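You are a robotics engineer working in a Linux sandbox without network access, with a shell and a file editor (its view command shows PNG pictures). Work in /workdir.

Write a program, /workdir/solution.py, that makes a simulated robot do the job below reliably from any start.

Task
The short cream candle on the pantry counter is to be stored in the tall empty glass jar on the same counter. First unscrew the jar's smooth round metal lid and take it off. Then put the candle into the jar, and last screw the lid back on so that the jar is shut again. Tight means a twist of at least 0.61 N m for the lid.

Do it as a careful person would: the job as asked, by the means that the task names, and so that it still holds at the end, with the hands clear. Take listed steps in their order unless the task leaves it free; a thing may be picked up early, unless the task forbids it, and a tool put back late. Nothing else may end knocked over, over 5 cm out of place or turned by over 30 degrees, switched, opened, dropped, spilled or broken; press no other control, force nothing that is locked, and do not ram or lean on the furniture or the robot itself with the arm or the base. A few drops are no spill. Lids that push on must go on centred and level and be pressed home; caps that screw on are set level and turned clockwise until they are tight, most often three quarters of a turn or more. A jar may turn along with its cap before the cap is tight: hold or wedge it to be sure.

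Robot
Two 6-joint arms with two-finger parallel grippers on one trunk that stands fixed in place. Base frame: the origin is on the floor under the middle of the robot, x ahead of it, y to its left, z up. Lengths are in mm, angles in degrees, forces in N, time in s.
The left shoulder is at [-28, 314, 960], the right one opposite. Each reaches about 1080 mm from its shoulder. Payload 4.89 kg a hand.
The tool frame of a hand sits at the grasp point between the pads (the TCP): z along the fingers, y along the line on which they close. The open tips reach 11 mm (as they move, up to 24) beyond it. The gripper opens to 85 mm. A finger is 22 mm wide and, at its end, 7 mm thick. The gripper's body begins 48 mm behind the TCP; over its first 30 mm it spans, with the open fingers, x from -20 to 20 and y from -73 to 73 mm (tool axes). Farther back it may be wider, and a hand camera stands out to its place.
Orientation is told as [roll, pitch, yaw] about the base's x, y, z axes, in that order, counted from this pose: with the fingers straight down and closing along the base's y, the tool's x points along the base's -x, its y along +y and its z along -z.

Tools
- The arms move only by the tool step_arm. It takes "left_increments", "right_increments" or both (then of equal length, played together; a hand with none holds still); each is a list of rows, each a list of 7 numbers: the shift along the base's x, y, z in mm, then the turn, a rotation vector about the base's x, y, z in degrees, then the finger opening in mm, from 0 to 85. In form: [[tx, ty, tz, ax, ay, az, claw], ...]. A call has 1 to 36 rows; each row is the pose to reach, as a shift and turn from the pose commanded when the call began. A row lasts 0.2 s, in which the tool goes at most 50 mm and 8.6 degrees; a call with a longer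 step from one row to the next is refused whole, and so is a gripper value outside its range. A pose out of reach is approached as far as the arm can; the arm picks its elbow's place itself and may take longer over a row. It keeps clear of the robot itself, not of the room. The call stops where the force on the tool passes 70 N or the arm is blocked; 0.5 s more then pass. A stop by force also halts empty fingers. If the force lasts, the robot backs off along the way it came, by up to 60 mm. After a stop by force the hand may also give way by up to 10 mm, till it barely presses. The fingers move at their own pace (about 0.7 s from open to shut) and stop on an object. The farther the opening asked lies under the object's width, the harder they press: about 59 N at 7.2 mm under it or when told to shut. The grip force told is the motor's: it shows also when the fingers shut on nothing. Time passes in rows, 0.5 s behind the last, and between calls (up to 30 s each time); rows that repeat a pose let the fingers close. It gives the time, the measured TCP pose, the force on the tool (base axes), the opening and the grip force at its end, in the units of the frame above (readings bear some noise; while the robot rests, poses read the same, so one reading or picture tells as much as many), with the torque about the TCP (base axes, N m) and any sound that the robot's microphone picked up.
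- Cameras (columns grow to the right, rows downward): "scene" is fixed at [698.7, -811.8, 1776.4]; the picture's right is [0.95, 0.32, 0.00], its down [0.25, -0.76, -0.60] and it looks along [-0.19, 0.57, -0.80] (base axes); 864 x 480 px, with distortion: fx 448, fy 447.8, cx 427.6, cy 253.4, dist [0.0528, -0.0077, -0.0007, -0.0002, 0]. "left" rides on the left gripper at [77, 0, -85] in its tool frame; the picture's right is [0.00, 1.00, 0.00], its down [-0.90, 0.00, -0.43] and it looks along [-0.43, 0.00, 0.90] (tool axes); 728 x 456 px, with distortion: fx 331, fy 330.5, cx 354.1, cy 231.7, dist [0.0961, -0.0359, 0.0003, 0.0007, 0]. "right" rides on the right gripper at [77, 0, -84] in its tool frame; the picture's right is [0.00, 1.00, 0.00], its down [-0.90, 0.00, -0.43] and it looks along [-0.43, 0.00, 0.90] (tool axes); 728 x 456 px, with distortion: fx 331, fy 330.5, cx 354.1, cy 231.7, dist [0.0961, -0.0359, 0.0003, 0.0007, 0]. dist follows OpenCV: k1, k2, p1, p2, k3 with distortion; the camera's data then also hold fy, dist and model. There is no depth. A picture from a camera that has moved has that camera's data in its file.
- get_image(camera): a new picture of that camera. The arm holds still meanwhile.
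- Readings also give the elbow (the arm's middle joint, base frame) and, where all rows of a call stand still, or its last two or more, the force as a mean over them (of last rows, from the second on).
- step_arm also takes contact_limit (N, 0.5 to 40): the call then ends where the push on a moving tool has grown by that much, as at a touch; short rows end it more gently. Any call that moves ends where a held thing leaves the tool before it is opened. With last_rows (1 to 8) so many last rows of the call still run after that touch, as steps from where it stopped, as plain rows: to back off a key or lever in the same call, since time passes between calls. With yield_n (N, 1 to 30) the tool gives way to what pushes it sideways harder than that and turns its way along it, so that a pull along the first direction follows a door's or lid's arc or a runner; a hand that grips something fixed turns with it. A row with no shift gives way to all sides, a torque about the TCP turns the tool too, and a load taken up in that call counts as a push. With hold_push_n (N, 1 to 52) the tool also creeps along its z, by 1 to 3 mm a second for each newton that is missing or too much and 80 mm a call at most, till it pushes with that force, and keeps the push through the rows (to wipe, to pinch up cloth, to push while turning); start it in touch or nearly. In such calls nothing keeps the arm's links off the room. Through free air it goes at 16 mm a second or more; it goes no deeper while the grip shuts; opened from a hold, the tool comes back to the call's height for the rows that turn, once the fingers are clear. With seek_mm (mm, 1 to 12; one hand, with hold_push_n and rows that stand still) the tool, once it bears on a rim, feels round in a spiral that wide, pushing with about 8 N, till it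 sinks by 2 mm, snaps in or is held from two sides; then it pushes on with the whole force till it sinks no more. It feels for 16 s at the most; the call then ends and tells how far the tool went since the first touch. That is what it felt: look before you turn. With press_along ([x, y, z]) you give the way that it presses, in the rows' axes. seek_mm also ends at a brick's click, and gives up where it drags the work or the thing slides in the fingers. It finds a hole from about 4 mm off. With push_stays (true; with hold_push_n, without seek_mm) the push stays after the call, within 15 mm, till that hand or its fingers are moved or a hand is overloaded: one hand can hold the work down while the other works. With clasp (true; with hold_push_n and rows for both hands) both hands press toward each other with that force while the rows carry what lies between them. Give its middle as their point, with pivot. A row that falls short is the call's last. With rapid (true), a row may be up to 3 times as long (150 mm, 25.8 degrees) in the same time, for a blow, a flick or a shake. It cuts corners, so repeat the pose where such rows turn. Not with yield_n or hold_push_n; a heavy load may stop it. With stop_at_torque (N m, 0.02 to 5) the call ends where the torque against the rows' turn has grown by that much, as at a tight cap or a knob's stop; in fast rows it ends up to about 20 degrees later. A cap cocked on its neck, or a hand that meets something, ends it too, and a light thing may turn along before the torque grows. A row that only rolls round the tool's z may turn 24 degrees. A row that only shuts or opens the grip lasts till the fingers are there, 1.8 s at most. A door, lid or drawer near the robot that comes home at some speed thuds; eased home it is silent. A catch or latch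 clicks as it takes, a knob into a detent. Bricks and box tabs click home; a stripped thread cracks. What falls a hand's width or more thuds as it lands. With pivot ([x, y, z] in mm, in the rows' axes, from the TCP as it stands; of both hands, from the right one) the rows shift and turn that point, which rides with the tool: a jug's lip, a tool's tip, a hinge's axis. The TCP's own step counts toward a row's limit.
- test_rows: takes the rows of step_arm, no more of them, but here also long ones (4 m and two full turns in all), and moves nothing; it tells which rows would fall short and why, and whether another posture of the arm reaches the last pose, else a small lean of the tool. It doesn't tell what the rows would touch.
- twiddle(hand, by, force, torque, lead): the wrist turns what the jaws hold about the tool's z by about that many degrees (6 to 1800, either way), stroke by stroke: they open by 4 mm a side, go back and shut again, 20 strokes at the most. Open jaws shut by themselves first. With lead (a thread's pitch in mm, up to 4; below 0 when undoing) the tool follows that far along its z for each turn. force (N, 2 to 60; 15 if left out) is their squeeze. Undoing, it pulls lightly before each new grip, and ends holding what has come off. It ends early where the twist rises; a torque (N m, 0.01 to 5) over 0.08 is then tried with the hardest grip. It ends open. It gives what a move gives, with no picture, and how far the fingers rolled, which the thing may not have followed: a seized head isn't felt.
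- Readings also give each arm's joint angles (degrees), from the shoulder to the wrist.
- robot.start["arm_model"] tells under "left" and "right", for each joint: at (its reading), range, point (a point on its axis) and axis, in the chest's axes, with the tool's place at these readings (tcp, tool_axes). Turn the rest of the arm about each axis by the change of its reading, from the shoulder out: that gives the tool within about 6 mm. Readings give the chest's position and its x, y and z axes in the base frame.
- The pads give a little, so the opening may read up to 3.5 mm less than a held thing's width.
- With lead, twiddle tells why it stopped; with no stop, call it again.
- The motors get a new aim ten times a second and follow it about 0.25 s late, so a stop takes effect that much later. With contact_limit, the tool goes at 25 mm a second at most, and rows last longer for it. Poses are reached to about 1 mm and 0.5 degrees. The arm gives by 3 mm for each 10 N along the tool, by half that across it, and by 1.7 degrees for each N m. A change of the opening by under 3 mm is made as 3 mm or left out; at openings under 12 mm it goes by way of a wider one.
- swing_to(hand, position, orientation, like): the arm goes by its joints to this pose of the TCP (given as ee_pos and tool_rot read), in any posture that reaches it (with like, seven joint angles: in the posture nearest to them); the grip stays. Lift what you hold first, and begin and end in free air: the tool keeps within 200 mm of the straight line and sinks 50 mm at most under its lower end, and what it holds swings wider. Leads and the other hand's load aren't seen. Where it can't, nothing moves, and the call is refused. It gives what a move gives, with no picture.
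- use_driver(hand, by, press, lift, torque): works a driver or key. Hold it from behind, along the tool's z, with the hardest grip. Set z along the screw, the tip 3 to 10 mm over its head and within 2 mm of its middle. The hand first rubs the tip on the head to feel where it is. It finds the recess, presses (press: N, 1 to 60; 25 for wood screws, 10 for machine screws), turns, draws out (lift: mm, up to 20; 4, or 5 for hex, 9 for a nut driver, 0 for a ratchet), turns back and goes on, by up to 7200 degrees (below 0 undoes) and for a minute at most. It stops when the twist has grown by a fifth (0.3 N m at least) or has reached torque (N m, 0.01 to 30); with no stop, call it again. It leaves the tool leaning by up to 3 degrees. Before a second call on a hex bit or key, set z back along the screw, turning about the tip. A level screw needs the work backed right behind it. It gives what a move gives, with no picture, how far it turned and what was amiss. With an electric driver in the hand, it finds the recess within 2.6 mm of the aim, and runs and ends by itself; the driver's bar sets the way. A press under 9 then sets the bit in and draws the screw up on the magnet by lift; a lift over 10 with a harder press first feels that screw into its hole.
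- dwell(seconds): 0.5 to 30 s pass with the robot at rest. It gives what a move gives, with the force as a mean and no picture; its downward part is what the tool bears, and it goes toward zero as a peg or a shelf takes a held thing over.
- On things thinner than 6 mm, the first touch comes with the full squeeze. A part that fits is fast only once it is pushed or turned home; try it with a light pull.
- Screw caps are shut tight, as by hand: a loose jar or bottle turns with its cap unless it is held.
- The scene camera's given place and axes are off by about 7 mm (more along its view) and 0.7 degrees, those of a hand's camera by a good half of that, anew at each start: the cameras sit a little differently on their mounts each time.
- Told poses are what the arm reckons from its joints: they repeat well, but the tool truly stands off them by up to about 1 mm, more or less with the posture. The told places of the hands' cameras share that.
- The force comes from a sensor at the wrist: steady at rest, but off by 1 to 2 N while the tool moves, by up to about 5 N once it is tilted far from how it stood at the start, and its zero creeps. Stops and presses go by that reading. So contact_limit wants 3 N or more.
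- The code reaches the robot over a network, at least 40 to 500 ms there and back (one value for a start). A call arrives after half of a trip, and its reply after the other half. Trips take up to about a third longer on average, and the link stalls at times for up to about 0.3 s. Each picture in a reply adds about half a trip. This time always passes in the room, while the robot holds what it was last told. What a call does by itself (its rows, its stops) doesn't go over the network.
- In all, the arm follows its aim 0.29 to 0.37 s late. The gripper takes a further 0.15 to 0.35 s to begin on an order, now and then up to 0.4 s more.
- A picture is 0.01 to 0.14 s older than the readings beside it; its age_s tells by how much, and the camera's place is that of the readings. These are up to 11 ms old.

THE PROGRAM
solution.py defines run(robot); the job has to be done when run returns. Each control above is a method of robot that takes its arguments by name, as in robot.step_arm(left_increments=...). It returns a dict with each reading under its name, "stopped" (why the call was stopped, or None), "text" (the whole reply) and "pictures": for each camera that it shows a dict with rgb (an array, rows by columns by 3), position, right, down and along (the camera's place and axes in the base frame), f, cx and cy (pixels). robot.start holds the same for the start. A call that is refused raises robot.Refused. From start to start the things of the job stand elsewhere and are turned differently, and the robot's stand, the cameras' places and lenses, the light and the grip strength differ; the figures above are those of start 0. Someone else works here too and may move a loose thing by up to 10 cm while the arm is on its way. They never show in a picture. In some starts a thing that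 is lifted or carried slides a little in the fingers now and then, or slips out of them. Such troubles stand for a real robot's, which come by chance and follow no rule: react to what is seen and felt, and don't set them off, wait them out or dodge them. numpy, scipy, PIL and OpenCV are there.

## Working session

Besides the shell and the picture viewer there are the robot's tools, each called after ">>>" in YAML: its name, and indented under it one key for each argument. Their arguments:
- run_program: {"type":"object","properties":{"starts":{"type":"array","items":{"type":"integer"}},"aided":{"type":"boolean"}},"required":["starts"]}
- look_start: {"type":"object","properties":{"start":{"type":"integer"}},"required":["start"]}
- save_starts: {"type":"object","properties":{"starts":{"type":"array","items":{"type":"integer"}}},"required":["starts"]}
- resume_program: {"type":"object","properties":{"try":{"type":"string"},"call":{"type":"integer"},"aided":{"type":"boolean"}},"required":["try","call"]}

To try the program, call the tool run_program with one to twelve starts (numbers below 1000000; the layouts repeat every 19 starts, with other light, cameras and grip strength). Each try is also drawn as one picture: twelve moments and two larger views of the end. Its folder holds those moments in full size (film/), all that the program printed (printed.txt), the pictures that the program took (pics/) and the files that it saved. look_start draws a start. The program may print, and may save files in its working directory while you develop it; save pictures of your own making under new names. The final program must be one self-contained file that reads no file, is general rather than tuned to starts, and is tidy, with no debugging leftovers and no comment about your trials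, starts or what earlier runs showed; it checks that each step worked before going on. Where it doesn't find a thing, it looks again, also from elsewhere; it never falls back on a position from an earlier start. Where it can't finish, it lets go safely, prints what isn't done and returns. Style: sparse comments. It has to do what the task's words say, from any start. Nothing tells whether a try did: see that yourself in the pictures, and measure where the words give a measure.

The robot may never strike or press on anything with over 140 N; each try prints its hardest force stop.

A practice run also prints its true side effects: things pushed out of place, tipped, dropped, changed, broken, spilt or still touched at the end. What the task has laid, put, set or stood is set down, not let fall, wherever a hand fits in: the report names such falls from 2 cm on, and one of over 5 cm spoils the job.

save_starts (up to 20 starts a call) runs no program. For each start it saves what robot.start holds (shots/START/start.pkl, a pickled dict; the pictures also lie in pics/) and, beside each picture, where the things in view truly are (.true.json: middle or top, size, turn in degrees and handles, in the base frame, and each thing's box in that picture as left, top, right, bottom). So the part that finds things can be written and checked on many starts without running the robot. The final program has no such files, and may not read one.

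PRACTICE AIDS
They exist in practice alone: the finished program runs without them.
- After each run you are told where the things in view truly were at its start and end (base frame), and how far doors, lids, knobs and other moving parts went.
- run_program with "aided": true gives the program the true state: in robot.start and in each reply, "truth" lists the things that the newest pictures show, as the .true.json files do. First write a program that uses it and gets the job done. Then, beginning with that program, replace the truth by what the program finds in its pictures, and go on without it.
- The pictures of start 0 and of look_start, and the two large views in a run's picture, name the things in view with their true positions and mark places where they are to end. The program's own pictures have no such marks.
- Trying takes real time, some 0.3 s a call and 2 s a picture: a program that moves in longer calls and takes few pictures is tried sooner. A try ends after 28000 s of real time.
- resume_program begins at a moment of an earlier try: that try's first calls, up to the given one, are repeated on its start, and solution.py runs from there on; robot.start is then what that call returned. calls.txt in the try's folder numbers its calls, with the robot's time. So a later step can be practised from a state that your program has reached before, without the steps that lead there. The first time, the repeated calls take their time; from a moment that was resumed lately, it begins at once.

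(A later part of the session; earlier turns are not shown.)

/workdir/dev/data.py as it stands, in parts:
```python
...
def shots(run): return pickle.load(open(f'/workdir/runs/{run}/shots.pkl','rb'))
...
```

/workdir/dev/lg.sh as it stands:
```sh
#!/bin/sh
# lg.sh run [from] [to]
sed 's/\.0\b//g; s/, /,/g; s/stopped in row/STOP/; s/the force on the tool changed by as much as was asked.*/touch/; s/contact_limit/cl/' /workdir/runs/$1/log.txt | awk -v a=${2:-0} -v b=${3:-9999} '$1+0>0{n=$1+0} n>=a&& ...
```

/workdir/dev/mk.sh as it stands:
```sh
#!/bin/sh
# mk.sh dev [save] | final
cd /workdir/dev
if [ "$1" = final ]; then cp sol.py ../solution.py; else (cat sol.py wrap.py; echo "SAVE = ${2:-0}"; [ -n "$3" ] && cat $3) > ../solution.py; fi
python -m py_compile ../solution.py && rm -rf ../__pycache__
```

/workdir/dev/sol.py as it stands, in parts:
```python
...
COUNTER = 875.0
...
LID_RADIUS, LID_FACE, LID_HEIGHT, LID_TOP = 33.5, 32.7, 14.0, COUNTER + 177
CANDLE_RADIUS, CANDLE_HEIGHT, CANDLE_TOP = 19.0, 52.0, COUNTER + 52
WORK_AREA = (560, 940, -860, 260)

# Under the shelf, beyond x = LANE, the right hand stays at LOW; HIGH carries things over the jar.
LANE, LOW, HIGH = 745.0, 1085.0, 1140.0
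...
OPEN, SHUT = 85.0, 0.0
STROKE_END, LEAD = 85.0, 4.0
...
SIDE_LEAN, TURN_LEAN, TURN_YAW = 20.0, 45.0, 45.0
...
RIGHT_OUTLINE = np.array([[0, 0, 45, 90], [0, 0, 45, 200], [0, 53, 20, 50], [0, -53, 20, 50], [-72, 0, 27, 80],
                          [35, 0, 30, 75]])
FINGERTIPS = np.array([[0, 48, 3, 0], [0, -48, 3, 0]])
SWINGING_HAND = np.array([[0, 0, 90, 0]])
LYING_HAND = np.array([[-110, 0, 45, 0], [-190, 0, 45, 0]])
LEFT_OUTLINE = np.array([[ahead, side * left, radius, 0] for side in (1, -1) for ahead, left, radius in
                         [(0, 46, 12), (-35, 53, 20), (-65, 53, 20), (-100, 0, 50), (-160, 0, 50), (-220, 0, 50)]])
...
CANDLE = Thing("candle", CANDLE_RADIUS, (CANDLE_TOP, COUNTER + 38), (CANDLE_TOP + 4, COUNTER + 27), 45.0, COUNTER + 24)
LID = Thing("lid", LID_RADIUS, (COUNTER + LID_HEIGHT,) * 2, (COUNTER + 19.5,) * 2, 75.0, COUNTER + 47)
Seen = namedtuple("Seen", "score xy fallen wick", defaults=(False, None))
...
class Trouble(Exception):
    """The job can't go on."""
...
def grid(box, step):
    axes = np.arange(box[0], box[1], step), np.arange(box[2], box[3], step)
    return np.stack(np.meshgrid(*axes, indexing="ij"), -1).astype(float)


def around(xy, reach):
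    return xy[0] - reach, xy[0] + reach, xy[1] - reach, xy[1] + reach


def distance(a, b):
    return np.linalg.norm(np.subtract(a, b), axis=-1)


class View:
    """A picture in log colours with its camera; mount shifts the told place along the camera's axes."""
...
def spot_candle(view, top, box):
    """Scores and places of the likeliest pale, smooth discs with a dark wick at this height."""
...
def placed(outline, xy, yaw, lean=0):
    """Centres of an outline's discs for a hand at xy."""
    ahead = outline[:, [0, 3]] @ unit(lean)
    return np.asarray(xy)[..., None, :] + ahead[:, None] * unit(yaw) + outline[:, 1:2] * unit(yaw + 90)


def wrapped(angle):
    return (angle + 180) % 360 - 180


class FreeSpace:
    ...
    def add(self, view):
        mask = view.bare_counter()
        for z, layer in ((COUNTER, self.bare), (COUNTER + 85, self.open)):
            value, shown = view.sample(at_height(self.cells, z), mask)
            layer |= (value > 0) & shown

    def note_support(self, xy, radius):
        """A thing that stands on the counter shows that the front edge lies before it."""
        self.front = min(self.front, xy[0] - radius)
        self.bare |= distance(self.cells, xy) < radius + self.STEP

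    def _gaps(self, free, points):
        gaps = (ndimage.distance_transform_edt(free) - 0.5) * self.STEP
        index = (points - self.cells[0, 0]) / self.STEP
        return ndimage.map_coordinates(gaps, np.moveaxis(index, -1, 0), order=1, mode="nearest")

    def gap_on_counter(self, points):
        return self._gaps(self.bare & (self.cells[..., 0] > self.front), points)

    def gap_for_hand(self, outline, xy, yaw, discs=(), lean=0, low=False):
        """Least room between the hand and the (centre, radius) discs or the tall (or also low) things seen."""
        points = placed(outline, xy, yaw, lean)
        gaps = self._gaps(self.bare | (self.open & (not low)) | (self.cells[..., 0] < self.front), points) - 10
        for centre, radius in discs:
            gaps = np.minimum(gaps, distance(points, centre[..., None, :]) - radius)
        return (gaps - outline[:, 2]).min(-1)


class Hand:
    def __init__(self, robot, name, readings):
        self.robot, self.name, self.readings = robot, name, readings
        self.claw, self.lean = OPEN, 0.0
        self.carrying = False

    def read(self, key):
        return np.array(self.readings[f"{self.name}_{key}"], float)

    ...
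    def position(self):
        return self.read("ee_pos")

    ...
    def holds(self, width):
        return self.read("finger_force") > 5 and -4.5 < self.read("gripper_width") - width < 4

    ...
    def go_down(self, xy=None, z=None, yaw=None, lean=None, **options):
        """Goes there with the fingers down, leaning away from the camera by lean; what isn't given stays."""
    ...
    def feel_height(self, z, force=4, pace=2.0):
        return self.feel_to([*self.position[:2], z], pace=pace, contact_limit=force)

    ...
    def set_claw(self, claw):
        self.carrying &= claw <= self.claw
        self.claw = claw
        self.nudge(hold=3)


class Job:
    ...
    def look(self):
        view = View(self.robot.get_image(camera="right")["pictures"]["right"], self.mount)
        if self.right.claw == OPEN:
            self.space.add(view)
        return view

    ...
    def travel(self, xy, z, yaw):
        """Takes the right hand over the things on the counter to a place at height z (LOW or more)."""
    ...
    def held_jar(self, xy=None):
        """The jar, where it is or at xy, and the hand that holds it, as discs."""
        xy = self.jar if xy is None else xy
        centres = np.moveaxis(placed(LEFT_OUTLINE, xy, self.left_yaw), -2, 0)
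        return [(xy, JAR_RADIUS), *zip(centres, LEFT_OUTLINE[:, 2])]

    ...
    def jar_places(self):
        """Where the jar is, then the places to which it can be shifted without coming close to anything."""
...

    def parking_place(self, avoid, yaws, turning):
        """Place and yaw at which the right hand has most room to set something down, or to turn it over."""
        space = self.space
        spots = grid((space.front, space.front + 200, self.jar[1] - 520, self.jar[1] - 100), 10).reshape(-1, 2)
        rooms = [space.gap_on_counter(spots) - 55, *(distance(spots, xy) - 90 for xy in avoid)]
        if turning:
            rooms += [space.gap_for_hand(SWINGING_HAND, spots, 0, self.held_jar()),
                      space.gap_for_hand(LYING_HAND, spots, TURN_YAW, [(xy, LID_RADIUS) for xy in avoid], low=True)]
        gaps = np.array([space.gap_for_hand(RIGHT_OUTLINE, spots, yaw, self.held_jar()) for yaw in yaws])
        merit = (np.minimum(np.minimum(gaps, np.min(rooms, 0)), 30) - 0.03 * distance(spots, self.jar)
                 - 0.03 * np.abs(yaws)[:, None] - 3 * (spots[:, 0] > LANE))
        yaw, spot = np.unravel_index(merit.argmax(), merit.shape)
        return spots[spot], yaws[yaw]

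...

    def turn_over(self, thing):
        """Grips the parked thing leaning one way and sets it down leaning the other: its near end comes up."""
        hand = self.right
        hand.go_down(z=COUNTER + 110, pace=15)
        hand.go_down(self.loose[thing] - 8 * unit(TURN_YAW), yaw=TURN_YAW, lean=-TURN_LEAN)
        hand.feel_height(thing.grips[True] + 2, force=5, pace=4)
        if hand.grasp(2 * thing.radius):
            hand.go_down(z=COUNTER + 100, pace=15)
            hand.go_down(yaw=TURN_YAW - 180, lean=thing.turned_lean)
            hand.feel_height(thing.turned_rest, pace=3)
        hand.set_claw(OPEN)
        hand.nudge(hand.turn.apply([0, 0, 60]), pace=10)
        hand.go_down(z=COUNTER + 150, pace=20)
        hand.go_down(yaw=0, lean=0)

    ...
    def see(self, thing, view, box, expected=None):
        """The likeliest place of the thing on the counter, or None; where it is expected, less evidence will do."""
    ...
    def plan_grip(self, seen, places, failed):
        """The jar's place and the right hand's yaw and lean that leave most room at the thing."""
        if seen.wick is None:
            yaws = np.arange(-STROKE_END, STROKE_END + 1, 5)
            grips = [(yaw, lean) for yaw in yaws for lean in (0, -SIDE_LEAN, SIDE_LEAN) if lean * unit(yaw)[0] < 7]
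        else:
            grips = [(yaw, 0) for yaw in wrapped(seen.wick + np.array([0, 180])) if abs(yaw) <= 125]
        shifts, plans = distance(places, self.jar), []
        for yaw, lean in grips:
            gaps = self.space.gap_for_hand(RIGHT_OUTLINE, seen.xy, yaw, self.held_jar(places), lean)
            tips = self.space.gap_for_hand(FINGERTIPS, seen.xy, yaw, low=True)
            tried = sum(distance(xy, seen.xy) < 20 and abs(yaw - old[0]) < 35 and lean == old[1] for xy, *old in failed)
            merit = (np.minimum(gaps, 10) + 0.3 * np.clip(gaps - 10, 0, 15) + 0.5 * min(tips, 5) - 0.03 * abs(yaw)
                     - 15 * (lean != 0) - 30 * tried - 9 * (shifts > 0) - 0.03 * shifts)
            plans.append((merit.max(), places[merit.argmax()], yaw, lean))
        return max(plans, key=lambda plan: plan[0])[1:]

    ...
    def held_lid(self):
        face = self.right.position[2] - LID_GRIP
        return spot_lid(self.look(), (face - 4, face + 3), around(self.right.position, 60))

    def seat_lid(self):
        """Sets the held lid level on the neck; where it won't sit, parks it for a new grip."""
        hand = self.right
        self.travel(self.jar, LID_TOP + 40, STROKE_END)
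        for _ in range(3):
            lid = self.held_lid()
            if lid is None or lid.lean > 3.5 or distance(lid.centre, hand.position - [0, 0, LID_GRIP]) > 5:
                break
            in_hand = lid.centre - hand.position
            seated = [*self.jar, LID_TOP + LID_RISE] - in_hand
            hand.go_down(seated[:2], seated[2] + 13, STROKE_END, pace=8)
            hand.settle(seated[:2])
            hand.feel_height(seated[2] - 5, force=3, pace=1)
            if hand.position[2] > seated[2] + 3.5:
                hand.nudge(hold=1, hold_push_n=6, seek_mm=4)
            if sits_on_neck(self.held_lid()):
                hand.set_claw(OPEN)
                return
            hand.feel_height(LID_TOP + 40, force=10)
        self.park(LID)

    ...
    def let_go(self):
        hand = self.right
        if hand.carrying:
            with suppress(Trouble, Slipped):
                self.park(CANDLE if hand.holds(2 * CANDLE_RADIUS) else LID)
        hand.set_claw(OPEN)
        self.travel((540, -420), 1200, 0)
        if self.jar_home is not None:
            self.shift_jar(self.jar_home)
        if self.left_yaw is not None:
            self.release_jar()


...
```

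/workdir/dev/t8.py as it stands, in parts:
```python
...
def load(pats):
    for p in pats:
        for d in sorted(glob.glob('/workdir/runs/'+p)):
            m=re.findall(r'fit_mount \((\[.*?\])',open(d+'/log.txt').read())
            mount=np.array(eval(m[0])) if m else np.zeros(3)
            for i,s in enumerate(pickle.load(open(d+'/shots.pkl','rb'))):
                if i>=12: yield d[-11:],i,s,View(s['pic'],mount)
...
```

```bash
cd /workdir/dev; ./lg.sh 032_start68 42 70 150 | sed 's/ F \[[^]]*\]//; s/Mz [-0-9.]* //'; for r in 69 72 73 74 76; do echo $r; grep -h "plan_grip\|parking_place\| see \|left the tool\|shift_jar\|turn_over {" ../runs/032_start$r/log.txt | sed 's/^\([0-9]* [RL] [a-z_>]*\).*left the tool.*/\1 SLIP/; s/^\([0-9]* [RL] [a-z_>]*\) [{ ].*/\1/' | cut -c1-100 | tr '\n' ';' | sed 's/  */ /g; s/\.0\b//g; s/ = //g; s/, /,/g; s/,False,None//g'; echo; done
```

```text
42 R open_jar>unscrew {'cl': 6} t90 [755.2,-308.3,1073.7] [-0.1,-0.1,85] w 66 68.2  
     = parking_place ([770,-418],45)
43 R open_jar>park  t91 [754.9,-308.1,1085.4] [0.3,0.2,85] w 66 69.1  
44 R open_jar>park  t92 [755,-308.1,1140] [0,-0.1,85] w 66 69.2  
45 R open_jar>park  t95 [745.4,-419.1,1140.2] [-0.3,0,45.2] w 66 68.9  
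46 R open_jar>park  t96 [744.8,-418.3,1084.7] [-0.2,0,45.3] w 66 68.8  
47 R open_jar>park  t97 [770.2,-418.8,1085.3] [0.4,0,44.7] w 66 69.1  
48 PIC 12 open_jar>park 
     = spot_candle [(0.62,[696,-461]),(0.25,[736,-329])]
     = see (0.62,[696,-461.4],False,None)
     = parking_place ([770,-418],45)
49 R open_jar>park  t99 [770.1,-418.2,1085.4] [-0.1,0.2,45.3] w 66 68.4  
50 PIC 13 open_jar>park 
     = spot_candle [(0.61,[696,-461]),(0.2,[737,-329]),(0.18,[731,-330])]
     = see (0.61,[696,-461.4],False,None)
     = parking_place ([770,-418],45)
51 R open_jar>park  t100 [770.4,-418.3,1084.2] [0,0.2,44.7] w 66 68.6  
52 PIC 14 open_jar>park 
     = spot_candle [(0.62,[696,-461]),(0.2,[732,-330]),(0.2,[737,-329])]
     = see (0.62,[696,-461.4],False,None)
     = parking_place ([770,-418],45)
53 R open_jar>park  t102 [769.1,-418.8,1085] [-0.2,-0.3,45.2] w 66 68.1  
54 PIC 15 open_jar>park 
     = spot_candle [(0.62,[696,-461]),(0.23,[737,-329]),(0.19,[730,-333])]
     = see (0.62,[696,-461.4],False,None)
     = parking_place ([770,-418],45)
55 R let_go>park  t104 [770.2,-418.2,1085.1] [0.4,0,44.7] w 66 68.6  
56 PIC 16 let_go>park 
     = spot_candle [(0.64,[696,-461]),(0.2,[731,-333])]
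     = see (0.64,[696,-461.4],False,None)
     = parking_place ([770,-418],45)
57 R let_go>park  t106 [770.2,-418,1085] [-0.1,0.2,45.2] w 66 68.6  
58 PIC 17 let_go>park 
     = spot_candle [(0.61,[696,-461]),(0.22,[737,-330]),(0.17,[726,-331])]
     = see (0.61,[696,-461.4],False,None)
     = parking_place ([770,-418],45)
59 R let_go>park  t107 [770.1,-418.1,1084.9] [-0.2,-0.3,45.2] w 66 68.2  
60 PIC 18 let_go>park 
     = spot_candle [(0.61,[696,-461]),(0.21,[737,-329]),(0.19,[757,-410])]
     = see (0.61,[696,-461.4],False,None)
     = parking_place ([770,-418],45)
61 R let_go>park  t109 [769.7,-419.2,1085.2] [0,0.2,44.7] w 66 69.2  
62 PIC 19 let_go>park 
     = spot_candle [(0.62,[696,-461]),(0.19,[736,-329])]
     = see (0.62,[696,-461.4],False,None)
63 R let_go  t111 [769.7,-419.1,1085.1] [0,0.2,44.7] w 84.8 0  ['heard: thud']
64 R let_go  t113 [745.1,-419.3,1085.4] [-0.1,0.2,44.7] w 84.8 0.1  
65 R let_go  t114 [745.3,-419.3,1139.8] [0.3,-0.4,44.7] w 84.8 0  
66 R let_go  t117 [539.9,-419.9,1199.6] [-0.1,0.3,-0.1] w 84.8 0.1  
67 R let_go  t118 [540.1,-419.9,1200.2] [0.1,-0.2,0] w 84.8 0.1  
68 L let_go>release_jar  t120 [754.9,-308.6,974.6] [151.7,89.7,-63.1] w 85.2 0  
69 L let_go>release_jar  t123 [697.4,-268.2,974.5] [150.2,89.7,-64.6] w 85.2 0  
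70 L let_go>release_jar  t125 [574.4,-182.2,975.1] [150.9,89.7,-64] w 85.2 0  
69
parking_place ([761,-315],0);see None;see (0.6,[638,-357]);plan_grip ([700,25],10,0);see (0.6,[639,-357]);see (0.5,[692,-373]);see (0.64,[692,-373]);plan_grip ([700,25],0,0);see (0.65,[691,-374]);see (0.57,[692,-373]);see (0.75,[762,-315]);plan_grip ([700,27],0,0);see (0.71,[762,-315]);see (0.75,[761,-315]);
72
parking_place ([756,-350],0);see None;see (0.7,[650,-488]);plan_grip ([683,-240],20,-20);see (0.66,[650,-488]);see (0.58,[650,-487]);parking_place ([686,-380],45);see (0.7,[690,-378.3]);plan_grip ([683,-240],-5,0);see (0.64,[690,-378.3]);see (0.56,[689,-378.3]);see (0.65,[758,-351.3]);plan_grip ([682,-238],0,0);see (0.64,[759,-351.3]);see (0.71,[757,-351.3]);
73
parking_place ([710,-302],0);see None;see (0.68,[708,-475]);plan_grip ([663,-72],-65,-20);see (0.67,[707,-474]);see (0.78,[708,-474]);parking_place ([670,-382],45);see (0.65,[675.8,-376.6]);plan_grip ([663,-72],0,0);see (0.68,[675.8,-376.6]);see (0.73,[676.8,-375.6]);see (0.73,[710.8,-302.6]);plan_grip ([663,-72],0,0);see (0.72,[710.8,-302.6]);see (0.8,[709.8,-301.6]);parking_place ([710,-302],0);see None;see (0.71,[710.8,-303.6]);plan_grip ([663,-72],0,0);see (0.74,[709.8,-303.6]);see (0.8,[709.8,-301.6]);parking_place ([710,-302],0);see None;see (0.71,[709.8,-302.6]);plan_grip ([663,-72],0,0);see (0.74,[709.8,-302.6]);see (0.8,[709.8,-301.6]);
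74
parking_place ([688,-395],0);see None;parking_place ([688,-475],0);see None;see (0.72,[759,-420]);plan_grip ([689,-295],35,0);see (0.76,[758,-421]);see (0.66,[758,-419]);see (0.58,[687.9,-476.1]);plan_grip ([688,-292],80,0);see (0.53,[687.9,-475.1]);see (0.82,[687.9,-475.1]);
76
parking_place ([738,-292],0);see None;see (0.66,[632,-586]);plan_grip ([659,-182],40,0);see (0.7,[632,-585]);see (0.74,[656,-659]);see (0.75,[656,-660]);plan_grip ([659,-182],-30,0);see (0.72,[656,-660]);see (0.51,[655,-659]);see (0.67,[736.8,-290.6]);plan_grip ([658,-179],0,0);see (0.66,[736.8,-291.6]);see (0.71,[735.8,-291.6]);
```

```bash
cd /workdir/dev && ./lg.sh 032_start74 42 54 150 | sed 's/Mz [-0-9.]* //' | grep -v spot_candle; ./lg.sh 032_start73 104 200 160 | grep -A1 "seat_lid\|check_neck" | grep -v "park\|^--" | sed 's/Mz [-0-9.]* //' | cut -c1-140
```

```text
42 R open_jar>unscrew {'cl': 6} t86 [688.3,-294.8,1074.1] [-0.2,0,85.1] F [0.1,0,-0.2] w 67.2 56.3  
     = parking_place ([688,-395],0)
43 R open_jar>park  t87 [688.3,-294.7,1085.1] [-0.2,0,85.1] F [0,0.2,0.1] w 67.2 56.4  
44 R open_jar>park  t88 [688.5,-294.7,1139.7] [0.3,-0.2,85.1] F [-0.4,0.3,0.3] w 67.2 56.9  
45 R open_jar>park  t92 [687.7,-395.4,1140.2] [-0.1,0.1,0] F [-0.3,0.6,0.1] w 67.2 56.2  
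46 R open_jar>park  t93 [688.5,-394.6,1084.7] [-0.1,0.1,0] F [-0.3,0.5,0.5] w 67.2 56.4  
47 PIC 12 open_jar>park 
     = see None
48 R open_jar>park  t96 [688,-397.2,967.4] [1.5,-0.1,0] F [0.3,-7.5,6.5] w 67.2 56.5  
49 R open_jar>park {'cl': 4} t97 [688.6,-397,967.2] [1.2,-0.3,0.2] F [-0.7,-3.9,1.8] w 67.2 56 STOP 2 (right hand): touch
     = parking_place ([688,-475],0)
50 R open_jar>park  t98 [688.3,-395,1084.4] [-1.1,0.3,0.2] F [-0.3,0.2,0.5] w 67.2 56.3  
51 R open_jar>park  t100 [688,-394.8,1140.6] [0.2,0.2,0.2] F [-0.2,0.3,0.3] w 67.2 56.3  
52 R open_jar>park  t101 [688,-475.3,1139.5] [-0.1,-0.3,-0.3] F [-0.5,0.7,0.1] w 67.2 56.4  
53 R open_jar>park  t102 [688.3,-475.5,1085.3] [0.1,0.2,0.2] F [-0.2,0.5,0.4] w 67.2 56.7  
54 PIC 13 open_jar>park 
     = see None
115 R shut_jar>seat_lid  t244 [709.3,-301.2,1084.2] [-0.2,-0.1,0] F [0.4,0.2,0.2] w 66 50.3  
116 R shut_jar>seat_lid  t246 [709.5,-301.1,1140.5] [0.4,0.4,0] F [0.3,0,0.3] w 66 50.4  
117 R shut_jar>seat_lid  t249 [662.8,-71.4,1139.8] [-0.1,-0.4,84.9] F [0.1,0.5,0.5] w 66 50.5  
118 R shut_jar>seat_lid  t250 [662.6,-72.1,1092.1] [-0.1,0.1,84.8] F [0.6,0.7,0.9] w 66 49.7  
119 PIC 23 seat_lid>held_lid 
     = spot_lid ([663.1,-71.9,1080.3],'lean 0.4 score 82')
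     = spot_candle []
129 R shut_jar>check_neck  t272 [710.1,-301.6,1085.5] [0.3,-0.2,0.2] F [1.2,1,-0.1] w 84.8 0  
130 R shut_jar>check_neck  t274 [709.7,-301.7,1139.5] [-0.2,0,0.2] F [0.2,0.5,-0.3] w 84.8 0  
131 R shut_jar>check_neck  t277 [662.7,-71.7,1140.1] [-0.1,0.2,85.1] F [0.1,-0.1,0.4] w 84.8 0  
132 R shut_jar>check_neck  t279 [662.8,-71.9,1087.6] [0,0.1,85] F [0.6,0.6,0.5] w 84.8 0.1  
133 PIC 25 shut_jar>check_neck 
     = spot_lid None
134 R shut_jar>check_neck  t282 [662.8,-71.4,1088.5] [-0.1,-0.2,-0.2] F [-0.2,0,0.5] w 84.8 0.1  
135 PIC 26 shut_jar>check_neck 
     = spot_lid None
148 R shut_jar>seat_lid  t309 [709.4,-302.1,1084.8] [0,-0.1,0.2] F [0.6,0.4,0] w 66 55.8  
149 R shut_jar>seat_lid  t311 [709.3,-301.6,1140.1] [0.1,0.3,0.2] F [0.1,0.3,-0.2] w 66 55.4  
150 R shut_jar>seat_lid  t314 [662.6,-71.5,1139.8] [0.1,-0.3,84.7] F [0.8,0.3,-0.3] w 66 55.8  
151 R shut_jar>seat_lid  t316 [662.6,-72,1092.4] [-0.2,0.2,85.1] F [0.4,0.1,0.2] w 66 55.8  
152 PIC 30 seat_lid>held_lid 
     = spot_lid ([663,-72,1080.4],'lean 0.4 score 81')
     = spot_candle []
162 R shut_jar>check_neck  t337 [709.6,-301.2,1084.7] [0.3,0,-0.3] F [0.7,0.4,-0.5] w 84.8 0.1  
163 R shut_jar>check_neck  t339 [709.6,-301,1139.7] [-0.2,0.2,-0.3] F [0.8,0.5,-0.1] w 84.8 0.1  
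164 R shut_jar>check_neck  t342 [662.2,-72.2,1140.2] [-0.2,-0.1,85.1] F [0.4,-0.2,0.4] w 84.8 0  
165 R shut_jar>check_neck  t344 [663.6,-70.9,1088.4] [0.2,-0.2,85] F [0.4,0.2,0.1] w 84.8 0.1  
166 PIC 32 shut_jar>check_neck 
     = spot_lid None
167 R shut_jar>check_neck  t348 [662.7,-71.7,1087.8] [0,0.1,0] F [0,0.3,0.3] w 84.8 0.1  
168 PIC 33 shut_jar>check_neck 
     = spot_lid None
181 R shut_jar>seat_lid  t375 [710,-301.6,1085.2] [0.5,0.2,0] F [0,0.5,-0.9] w 66 56.3  
182 R shut_jar>seat_lid  t377 [710.4,-301.4,1139.7] [-0.4,0.1,0] F [0,0.5,-0.1] w 66 56.2  
183 R shut_jar>seat_lid  t380 [662.7,-72.1,1139.6] [0.1,-0.3,85.1] F [0.2,0.1,-0.2] w 66 57  
184 R shut_jar>seat_lid  t381 [662,-71,1092.3] [0.1,0.2,85] F [1,-0.1,0.2] w 66 56.3  
185 PIC 37 seat_lid>held_lid 
     = spot_lid ([662.3,-71.9,1085.8],'lean 0.3 score 79')
186 R shut_jar>seat_lid  t384 [663.1,-71.3,1075.4] [0.1,0.2,85] F [1.1,0.3,0.3] w 66 56.8  
187 R seat_lid>settle  t385 [662.3,-70.3,1075.4] [0.1,0.2,85] F [1.2,0,0.4] w 66 56.4  
188 R seat_lid>settle  t386 [662.3,-70.3,1075.4] [0.1,0.2,85] F [1.5,0.2,0.3] w 66 56.1  
189 R seat_lid>settle  t387 [662.2,-71.2,1075.1] [0.1,0.2,85] F [0.9,0.5,0.6] w 66 56.3  
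190 R shut_jar>seat_lid {'cl': 3} t392 [662.6,-70.7,1061.2] [0,0,85] F [1,0.8,-0.2] w 66 56 STOP 17 (right hand): touch
191 PIC 38 seat_lid>held_lid 
     = spot_lid ([662.9,-71.6,1054.8],'lean 0.1 score 78')
192 R shut_jar>seat_lid  t394 [662.6,-70.7,1061.2] [0,0,85] F [0.4,0.2,-0.2] w 84.8 0  
193 R shut_jar>check_neck  t395 [662.5,-70.9,1084.7] [0,0,85] F [-0.1,0.2,-0.1] w 84.8 0  
194 R shut_jar>check_neck  t397 [662.4,-71.9,1088.7] [0,0,85] F [0.2,0.5,-0.3] w 84.8 0.2  
195 PIC 39 shut_jar>check_neck 
     = spot_lid ([663,-72,1055.8],'lean 0.9 score 78')
```

```bash
cd /workdir/dev && python - <<'EOF'
s=open('sol.py').read()
old=s[s.index('    def parking_place(self'):s.index('    def turn_over')]
new='''    def parking_place(self, thing, blocked, yaws, turning):
        """Place and yaw at which the right hand has most room to set the thing down, or to turn it over."""
        space = self.space
        spots = grid((space.front, space.front + 200, self.jar[1] - 560, self.jar[1] - 90), 10).reshape(-1, 2)
        others = [(xy, other.radius + 8) for other, xy in self.loose.items() if other is not thing]
        rooms = [space.gap_on_counter(spots) - LID_RADIUS - 6, *(distance(spots, xy) - 60 for xy in blocked),
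                 *(distance(spots, xy) - radius - LID_RADIUS for xy, radius in others)]
        if turning:
            rooms += [space.gap_for_hand(SWINGING_HAND, spots, 0, self.held_jar()),
                      space.gap_for_hand(LYING_HAND, spots, TURN_YAW, others, low=True)]
        gaps = np.array([[space.gap_for_hand(RIGHT_OUTLINE, spots, yaw) + 10, np.min(rooms, 0),
                          space.gap_for_hand(FINGERTIPS, spots, yaw, low=True) + 10,
                          gap_to_discs(RIGHT_OUTLINE, spots, yaw, self.held_jar()) - 5,
                          gap_to_discs(FINGERS, spots, yaw, others)] for yaw in yaws])
        merit = (np.minimum(gaps.min(1), 30) - 0.03 * distance(spots, self.jar) - 0.03 * np.abs(yaws)[:, None]
                 - 3 * (spots[:, 0] > LANE))
        yaw, spot = np.unravel_index(merit.argmax(), merit.shape)
        return spots[spot], yaws[yaw]

    def park(self, thing, yaws=(0, 45, STROKE_END, -45), fallen=False):
        """Sets what the right hand holds on a free place, with the lean that the hand has now, and lets go."""
        hand, lean, rest, blocked = self.right, self.right.lean, thing.grips[fallen], []
        for looks_left in range(5, 0, -1):
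            xy, yaw = self.parking_place(thing, blocked, yaws, turning=fallen or lean)
            self.loose[thing] = xy
            self.travel(xy, LOW, yaw)
            if thing is LID and looks_left > 3 and self.candle_has_come(xy):
                continue
            if lean:
                hand.go_down(lean=lean)
            if not hand.feel_height(rest + 12, force=5, pace=5):
                hand.feel_height(rest - 15, pace=1.5)
            if hand.position[2] < rest + 25:
                hand.set_claw(OPEN)
                hand.go_down(z=hand.position[2] + 40, pace=15)
                return
            blocked.append(xy)
        raise Trouble(f"there was no free place for the {thing.name}")

    def candle_has_come(self, xy):
        """Whether the candle shows near xy, at another place than it was thought to be."""
        candle = self.see(CANDLE, self.look(), around(xy, 110))
        if candle is None or CANDLE in self.loose and distance(candle.xy, self.loose[CANDLE]) < 10:
            return False
        self.loose[CANDLE] = candle.xy
        return True

'''
s=s.replace(old,new)
s=s.replace('''FINGERTIPS = np.array([[0, 48, 3, 0], [0, -48, 3, 0]])
''','''FINGERS = RIGHT_OUTLINE[2:4]
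FINGERTIPS = np.array([[0, 48, 3, 0], [0, -48, 3, 0]])
''')
s=s.replace('''def wrapped(angle):''','''def gap_to_discs(outline, xy, yaw, discs, lean=0):
    """Least room between the outline and the (centre, radius) discs."""
    points = placed(outline, xy, yaw, lean)
    gaps = np.full(points.shape[:-1], np.inf)
    for centre, radius in discs:
        gaps = np.minimum(gaps, distance(points, centre[..., None, :]) - radius)
    return (gaps - outline[:, 2]).min(-1)


def wrapped(angle):''')
old=s[s.index('    def gap_for_hand'):s.index('class Hand:')]
new='''    def gap_for_hand(self, outline, xy, yaw, discs=(), lean=0, low=False):
        """Least room between the hand and the discs or the tall (or also low) things seen."""
        free = self.bare | (self.open & (not low)) | (self.cells[..., 0] < self.front)
        gaps = self._gaps(free, placed(outline, xy, yaw, lean)) - outline[:, 2] - 10
        return np.minimum(gaps.min(-1), gap_to_discs(outline, xy, yaw, discs, lean))


'''
s=s.replace(old,new)
old=s[s.index('            lid = self.held_lid()\n'):s.index('            seated = [*self.jar')]
new='''            lid = self.held_lid()
            in_hand = None if lid is None else lid.centre - hand.position
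            if lid is None or lid.lean > 3.5 or np.hypot(*in_hand[:2]) > 9 or not -14 < in_hand[2] < -1:
                break
'''
s=s.replace(old,new)
s=s.replace('''                self.park(CANDLE if hand.holds(2 * CANDLE_RADIUS) else LID)
        hand.set_claw(OPEN)
''','''                self.park(CANDLE if hand.holds(2 * CANDLE_RADIUS) else LID)
        if hand.carrying:
            with suppress(Slipped):
                hand.feel_height(COUNTER, pace=3)
        hand.set_claw(OPEN)
''')
open('sol.py','w').write(s)
EOF
cat > t18.py <<'EOF'
import pickle,glob,re,numpy as np,sys
from sol import *
class Rb: start={}
out=[]
seenl={}
for d in sorted(glob.glob('/workdir/runs/0[123]*')):
    try: log=open(d+'/log.txt').read(); m=re.findall(r'fit_mount \((\[.*?\])',log); mount=np.array(eval(m[0])); assert len(mount)==3
    except Exception: continue
    name=d.split('/')[-1]; n=int(name.split('start')[1])
    if name[:3] in('020','021') or int(name[:3])<14: continue
    try: S=pickle.load(open(d+'/shots.pkl','rb'))
    except Exception: continue
    if len(S)<12: continue
    jar=np.array(eval(re.findall(r'spot_lid \((\[.*?\])',log.split('fit_mount')[1])[0])[:2])
    j=Job(Rb()); views=[]
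    for i,s in enumerate(S[:12]):
        if 'unscrew' in s['tag'] or 'hold' in s['tag'] or i<6:
            v=View(s['pic'],mount*(i>=6)); j.space.add(v)
            if i<6: views.append(v)
    j.jar=jar; j.space.note_support(jar,41)
    yaws=np.arange(-50,1,5); gaps=np.array([j.space.gap_for_hand(LEFT_OUTLINE,jar,y) for y in yaws]); j.left_yaw=yaws[np.argmax(np.minimum(gaps,8)-0.1*abs(yaws+35))]
    c=max([(a,x) for v in views for a,x in spot_candle(v,CANDLE_TOP,WORK_AREA) if a>.25 and distance(x,jar)>50],key=lambda t:t[0],default=None)
    if c: j.loose[CANDLE]=c[1]; j.space.note_support(c[1],19)
    out.append((n,j.space.__dict__,j.jar,j.left_yaw,c and c[1]))
pickle.dump(out,open('spaces.pkl','wb')); print(len(out))
EOF
cat > t19.py <<'EOF'
import pickle,numpy as np
from sol import *
class Rb: start={}
done=set()
for n,sp,jar,ly,c in sorted(pickle.load(open('spaces.pkl','rb')),key=lambda t:(t[0]%19,t[0])):
    if n in done: continue
    done.add(n)
    j=Job(Rb()); j.space.__dict__.update(sp); j.jar=jar; j.left_yaw=ly
    if c is not None: j.loose[CANDLE]=c
    xy,yaw=j.parking_place(LID,[],(0,45,85,-45),False); j.loose[LID]=xy
    g=gap_to_discs(RIGHT_OUTLINE,xy,yaw,j.held_jar()); t='L%d s%d park %s y%d jar%.0f ctr%.0f'%(n%19,n,xy.round().astype(int),yaw,g,j.space.gap_on_counter(xy[None])[0]-33.5)
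    if c is not None:
        p,y,l=j.plan_grip(Seen(1,c),j.jar_places(),[])
        t+=' c%.0f | grip y%d l%d sh%.0f soft%.0f jar%.0f'%(distance(c,xy),y,l,distance(p,jar),j.space.gap_for_hand(RIGHT_OUTLINE,c,y,lean=l),gap_to_discs(RIGHT_OUTLINE,c,y,j.held_jar(p),l))
        if l: t+=' up-best%.0f'%max(j.space.gap_for_hand(RIGHT_OUTLINE,c,y,j.held_jar()) for y in range(-85,86,5))
    p,y,l=j.plan_grip(Seen(1,xy),j.jar_places(),[]); t+=' | lid y%d l%d sh%.0f'%(y,l,distance(p,jar))
    print(t)
EOF
python t18.py && python t19.py
```

```text
37
L0 s57 park [ 740 -291] y0 jar38 ctr94 c320 | grip y25 l0 sh0 soft-16 jar294 | lid y0 l0 sh0
L0 s76 park [ 738 -290] y0 jar36 ctr87 c313 | grip y30 l0 sh0 soft-15 jar292 | lid y0 l0 sh0
L1 s58 park [ 729 -322] y0 jar40 ctr38 c110 | grip y-75 l20 sh0 soft5 jar72 up-best-15 | lid y0 l0 sh0
L1 s77 park [ 729 -322] y0 jar40 ctr38 c116 | grip y25 l0 sh0 soft26 jar77 | lid y0 l0 sh0
L2 s59 park [ 742 -355] y0 jar33 ctr36 c104 | grip y0 l0 sh0 soft28 jar24 | lid y0 l0 sh0
L2 s78 park [ 742 -366] y0 jar43 ctr41 c103 | grip y0 l0 sh0 soft30 jar30 | lid y0 l0 sh0
L3 s60 park [ 777 -347] y0 jar39 ctr65 c166 | grip y5 l0 sh0 soft34 jar64 | lid y0 l0 sh0
L3 s79 park [ 717 -376] y45 jar34 ctr37 c98 | grip y5 l0 sh0 soft37 jar60 | lid y-35 l0 sh0
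L4 s61 park [ 736 -334] y0 jar237 ctr85 c122 | grip y0 l0 sh0 soft48 jar119 | lid y0 l0 sh0
L5 s62 park [ 702 -225] y0 jar40 ctr36 c175 | grip y70 l0 sh0 soft28 jar205 | lid y0 l0 sh0
L6 s63 park [ 711 -237] y0 jar216 ctr45 c182 | grip y-45 l-20 sh0 soft9 jar367 up-best-9 | lid y5 l0 sh0
L7 s7 park [ 724 -380] y45 jar26 ctr38 c142 | grip y-60 l0 sh0 soft8 jar13 | lid y40 l0 sh0
L7 s45 park [ 714 -391] y45 jar33 ctr28 c156 | grip y-70 l0 sh0 soft7 jar8 | lid y-40 l0 sh0
L7 s64 park [ 794 -361] y45 jar34 ctr55 c102 | grip y45 l0 sh0 soft17 jar16 | lid y40 l0 sh0
L8 s65 park [ 741 -368] y45 jar35 ctr35 c191 | grip y40 l0 sh0 soft1 jar216 | lid y0 l0 sh0
L9 s66 park [ 688 -207] y0 jar40 ctr37 c277 | grip y-55 l0 sh0 soft-13 jar290 | lid y0 l0 sh0
L10 s48 park [ 737 -337] y-45 jar72 ctr76 c93 | grip y65 l0 sh0 soft46 jar14 | lid y0 l0 sh0
L10 s67 park [ 736 -346] y-45 jar81 ctr75 c93 | grip y65 l0 sh0 soft55 jar24 | lid y0 l0 sh0
L11 s49 park [ 839 -410] y0 jar33 ctr21 c149 | grip y30 l0 sh0 soft1 jar43 | lid y0 l0 sh0
L11 s68 park [ 820 -409] y0 jar20 ctr16 c141 | grip y-65 l0 sh0 soft7 jar28 | lid y-85 l0 sh0
L12 s50 park [ 739 -306] y0 jar216 ctr38 c120 | grip y20 l0 sh0 soft83 jar280 | lid y0 l0 sh0
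L12 s69 park [ 741 -295] y0 jar207 ctr40 c119 | grip y15 l0 sh0 soft94 jar265 | lid y10 l0 sh0
L13 s51 park [ 687 -357] y0 jar332 ctr36 c129 | grip y20 l0 sh0 soft26 jar219 | lid y0 l0 sh0
L13 s70 park [ 687 -337] y45 jar323 ctr36 c95 | grip y10 l0 sh0 soft31 jar232 | lid y0 l0 sh0
L14 s52 park [ 689 -341] y0 jar89 ctr38 c122 | grip y35 l0 sh0 soft23 jar20 | lid y0 l0 sh0
L14 s71 park [ 689 -331] y0 jar79 ctr38 c116 | grip y35 l0 sh0 soft21 jar18 | lid y0 l0 sh0
L15 s53 park [ 768 -349] y0 jar42 ctr73 c182 | grip y-15 l-20 sh0 soft10 jar122 up-best-7 | lid y0 l0 sh0
L15 s72 park [ 766 -350] y0 jar40 ctr75 c173 | grip y-55 l-20 sh0 soft8 jar96 up-best-8 | lid y0 l0 sh0
L16 s54 park [ 701 -271] y0 jar91 ctr45 c197 | grip y65 l0 sh0 soft-13 jar296 | lid y5 l0 sh0
L16 s73 park [ 702 -271] y0 jar91 ctr46 c204 | grip y-65 l-20 sh0 soft1 jar243 up-best-14 | lid y5 l0 sh0
L17 s55 park [ 758 -856] y0 jar447 ctr27 c436 | grip y35 l0 sh0 soft25 jar29 | lid y10 l0 sh0
L17 s74 park [ 698 -445] y0 jar36 ctr17 c68 | grip y35 l0 sh0 soft24 jar32 | lid y-25 l0 sh0
L18 s56 park [ 685 -201] y0 jar110 ctr44 c207 | grip y-50 l0 sh0 soft8 jar296 | lid y-5 l0 sh0
L18 s75 park [ 685 -190] y0 jar101 ctr44 c209 | grip y-50 l0 sh0 soft8 jar288 | lid y-5 l0 sh0
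```

```bash
cd /workdir/dev && python - <<'EOF'
s=open('sol.py').read()
s=s.replace("""        spots = grid((space.front, space.front + 200, self.jar[1] - 560, self.jar[1] - 90), 10).reshape(-1, 2)
""","""        spots = grid((space.front, space.front + 200, PARKING_END, self.jar[1] - 90), 10).reshape(-1, 2)
""")
s=s.replace("WORK_AREA = (560, 940, -860, 260)\n","WORK_AREA, PARKING_END = (560, 940, -860, 260), -700\n")
old=s[s.index('        shifts, plans = distance(places, self.jar), []'):s.index('            plans.append(')]
new='''        tried = [grip for xy, *grip in failed if distance(xy, seen.xy) < 20]
        shifts, plans = distance(places, self.jar), []
        for yaw, lean in grips:
            gaps = self.space.gap_for_hand(RIGHT_OUTLINE, seen.xy, yaw, self.held_jar(places), lean)
            tips = self.space.gap_for_hand(FINGERTIPS, seen.xy, yaw, low=True)
            repeats = sum(abs(yaw - old_yaw) < 35 and lean == old_lean for old_yaw, old_lean in tried)
            merit = (np.minimum(gaps, 10) + 0.3 * np.clip(gaps - 10, 0, 15) + 0.5 * min(tips, 5) - 0.03 * abs(yaw)
                     - (12 if tried else 28) * (lean != 0) - 30 * repeats - 9 * (shifts > 0) - 0.03 * shifts)
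'''
s=s.replace(old,new)
open('sol.py','w').write(s)
EOF
python t19.py | grep "l-20\|l20\|L17\|L11\|sh[1-9]"; ./mk.sh dev 1; awk 'length>120' sol.py
```

```text
L11 s49 park [ 839 -400] y0 jar23 ctr30 c152 | grip y30 l0 sh0 soft1 jar43 | lid y0 l0 sh0
L11 s68 park [ 820 -400] y0 jar15 ctr25 c145 | grip y-65 l0 sh0 soft7 jar28 | lid y5 l0 sh0
L17 s55 park [ 698 -450] y45 jar47 ctr17 c67 | grip y35 l0 sh0 soft25 jar29 | lid y-25 l0 sh0
L17 s74 park [ 698 -450] y45 jar48 ctr17 c70 | grip y35 l0 sh0 soft24 jar32 | lid y-25 l0 sh0
```

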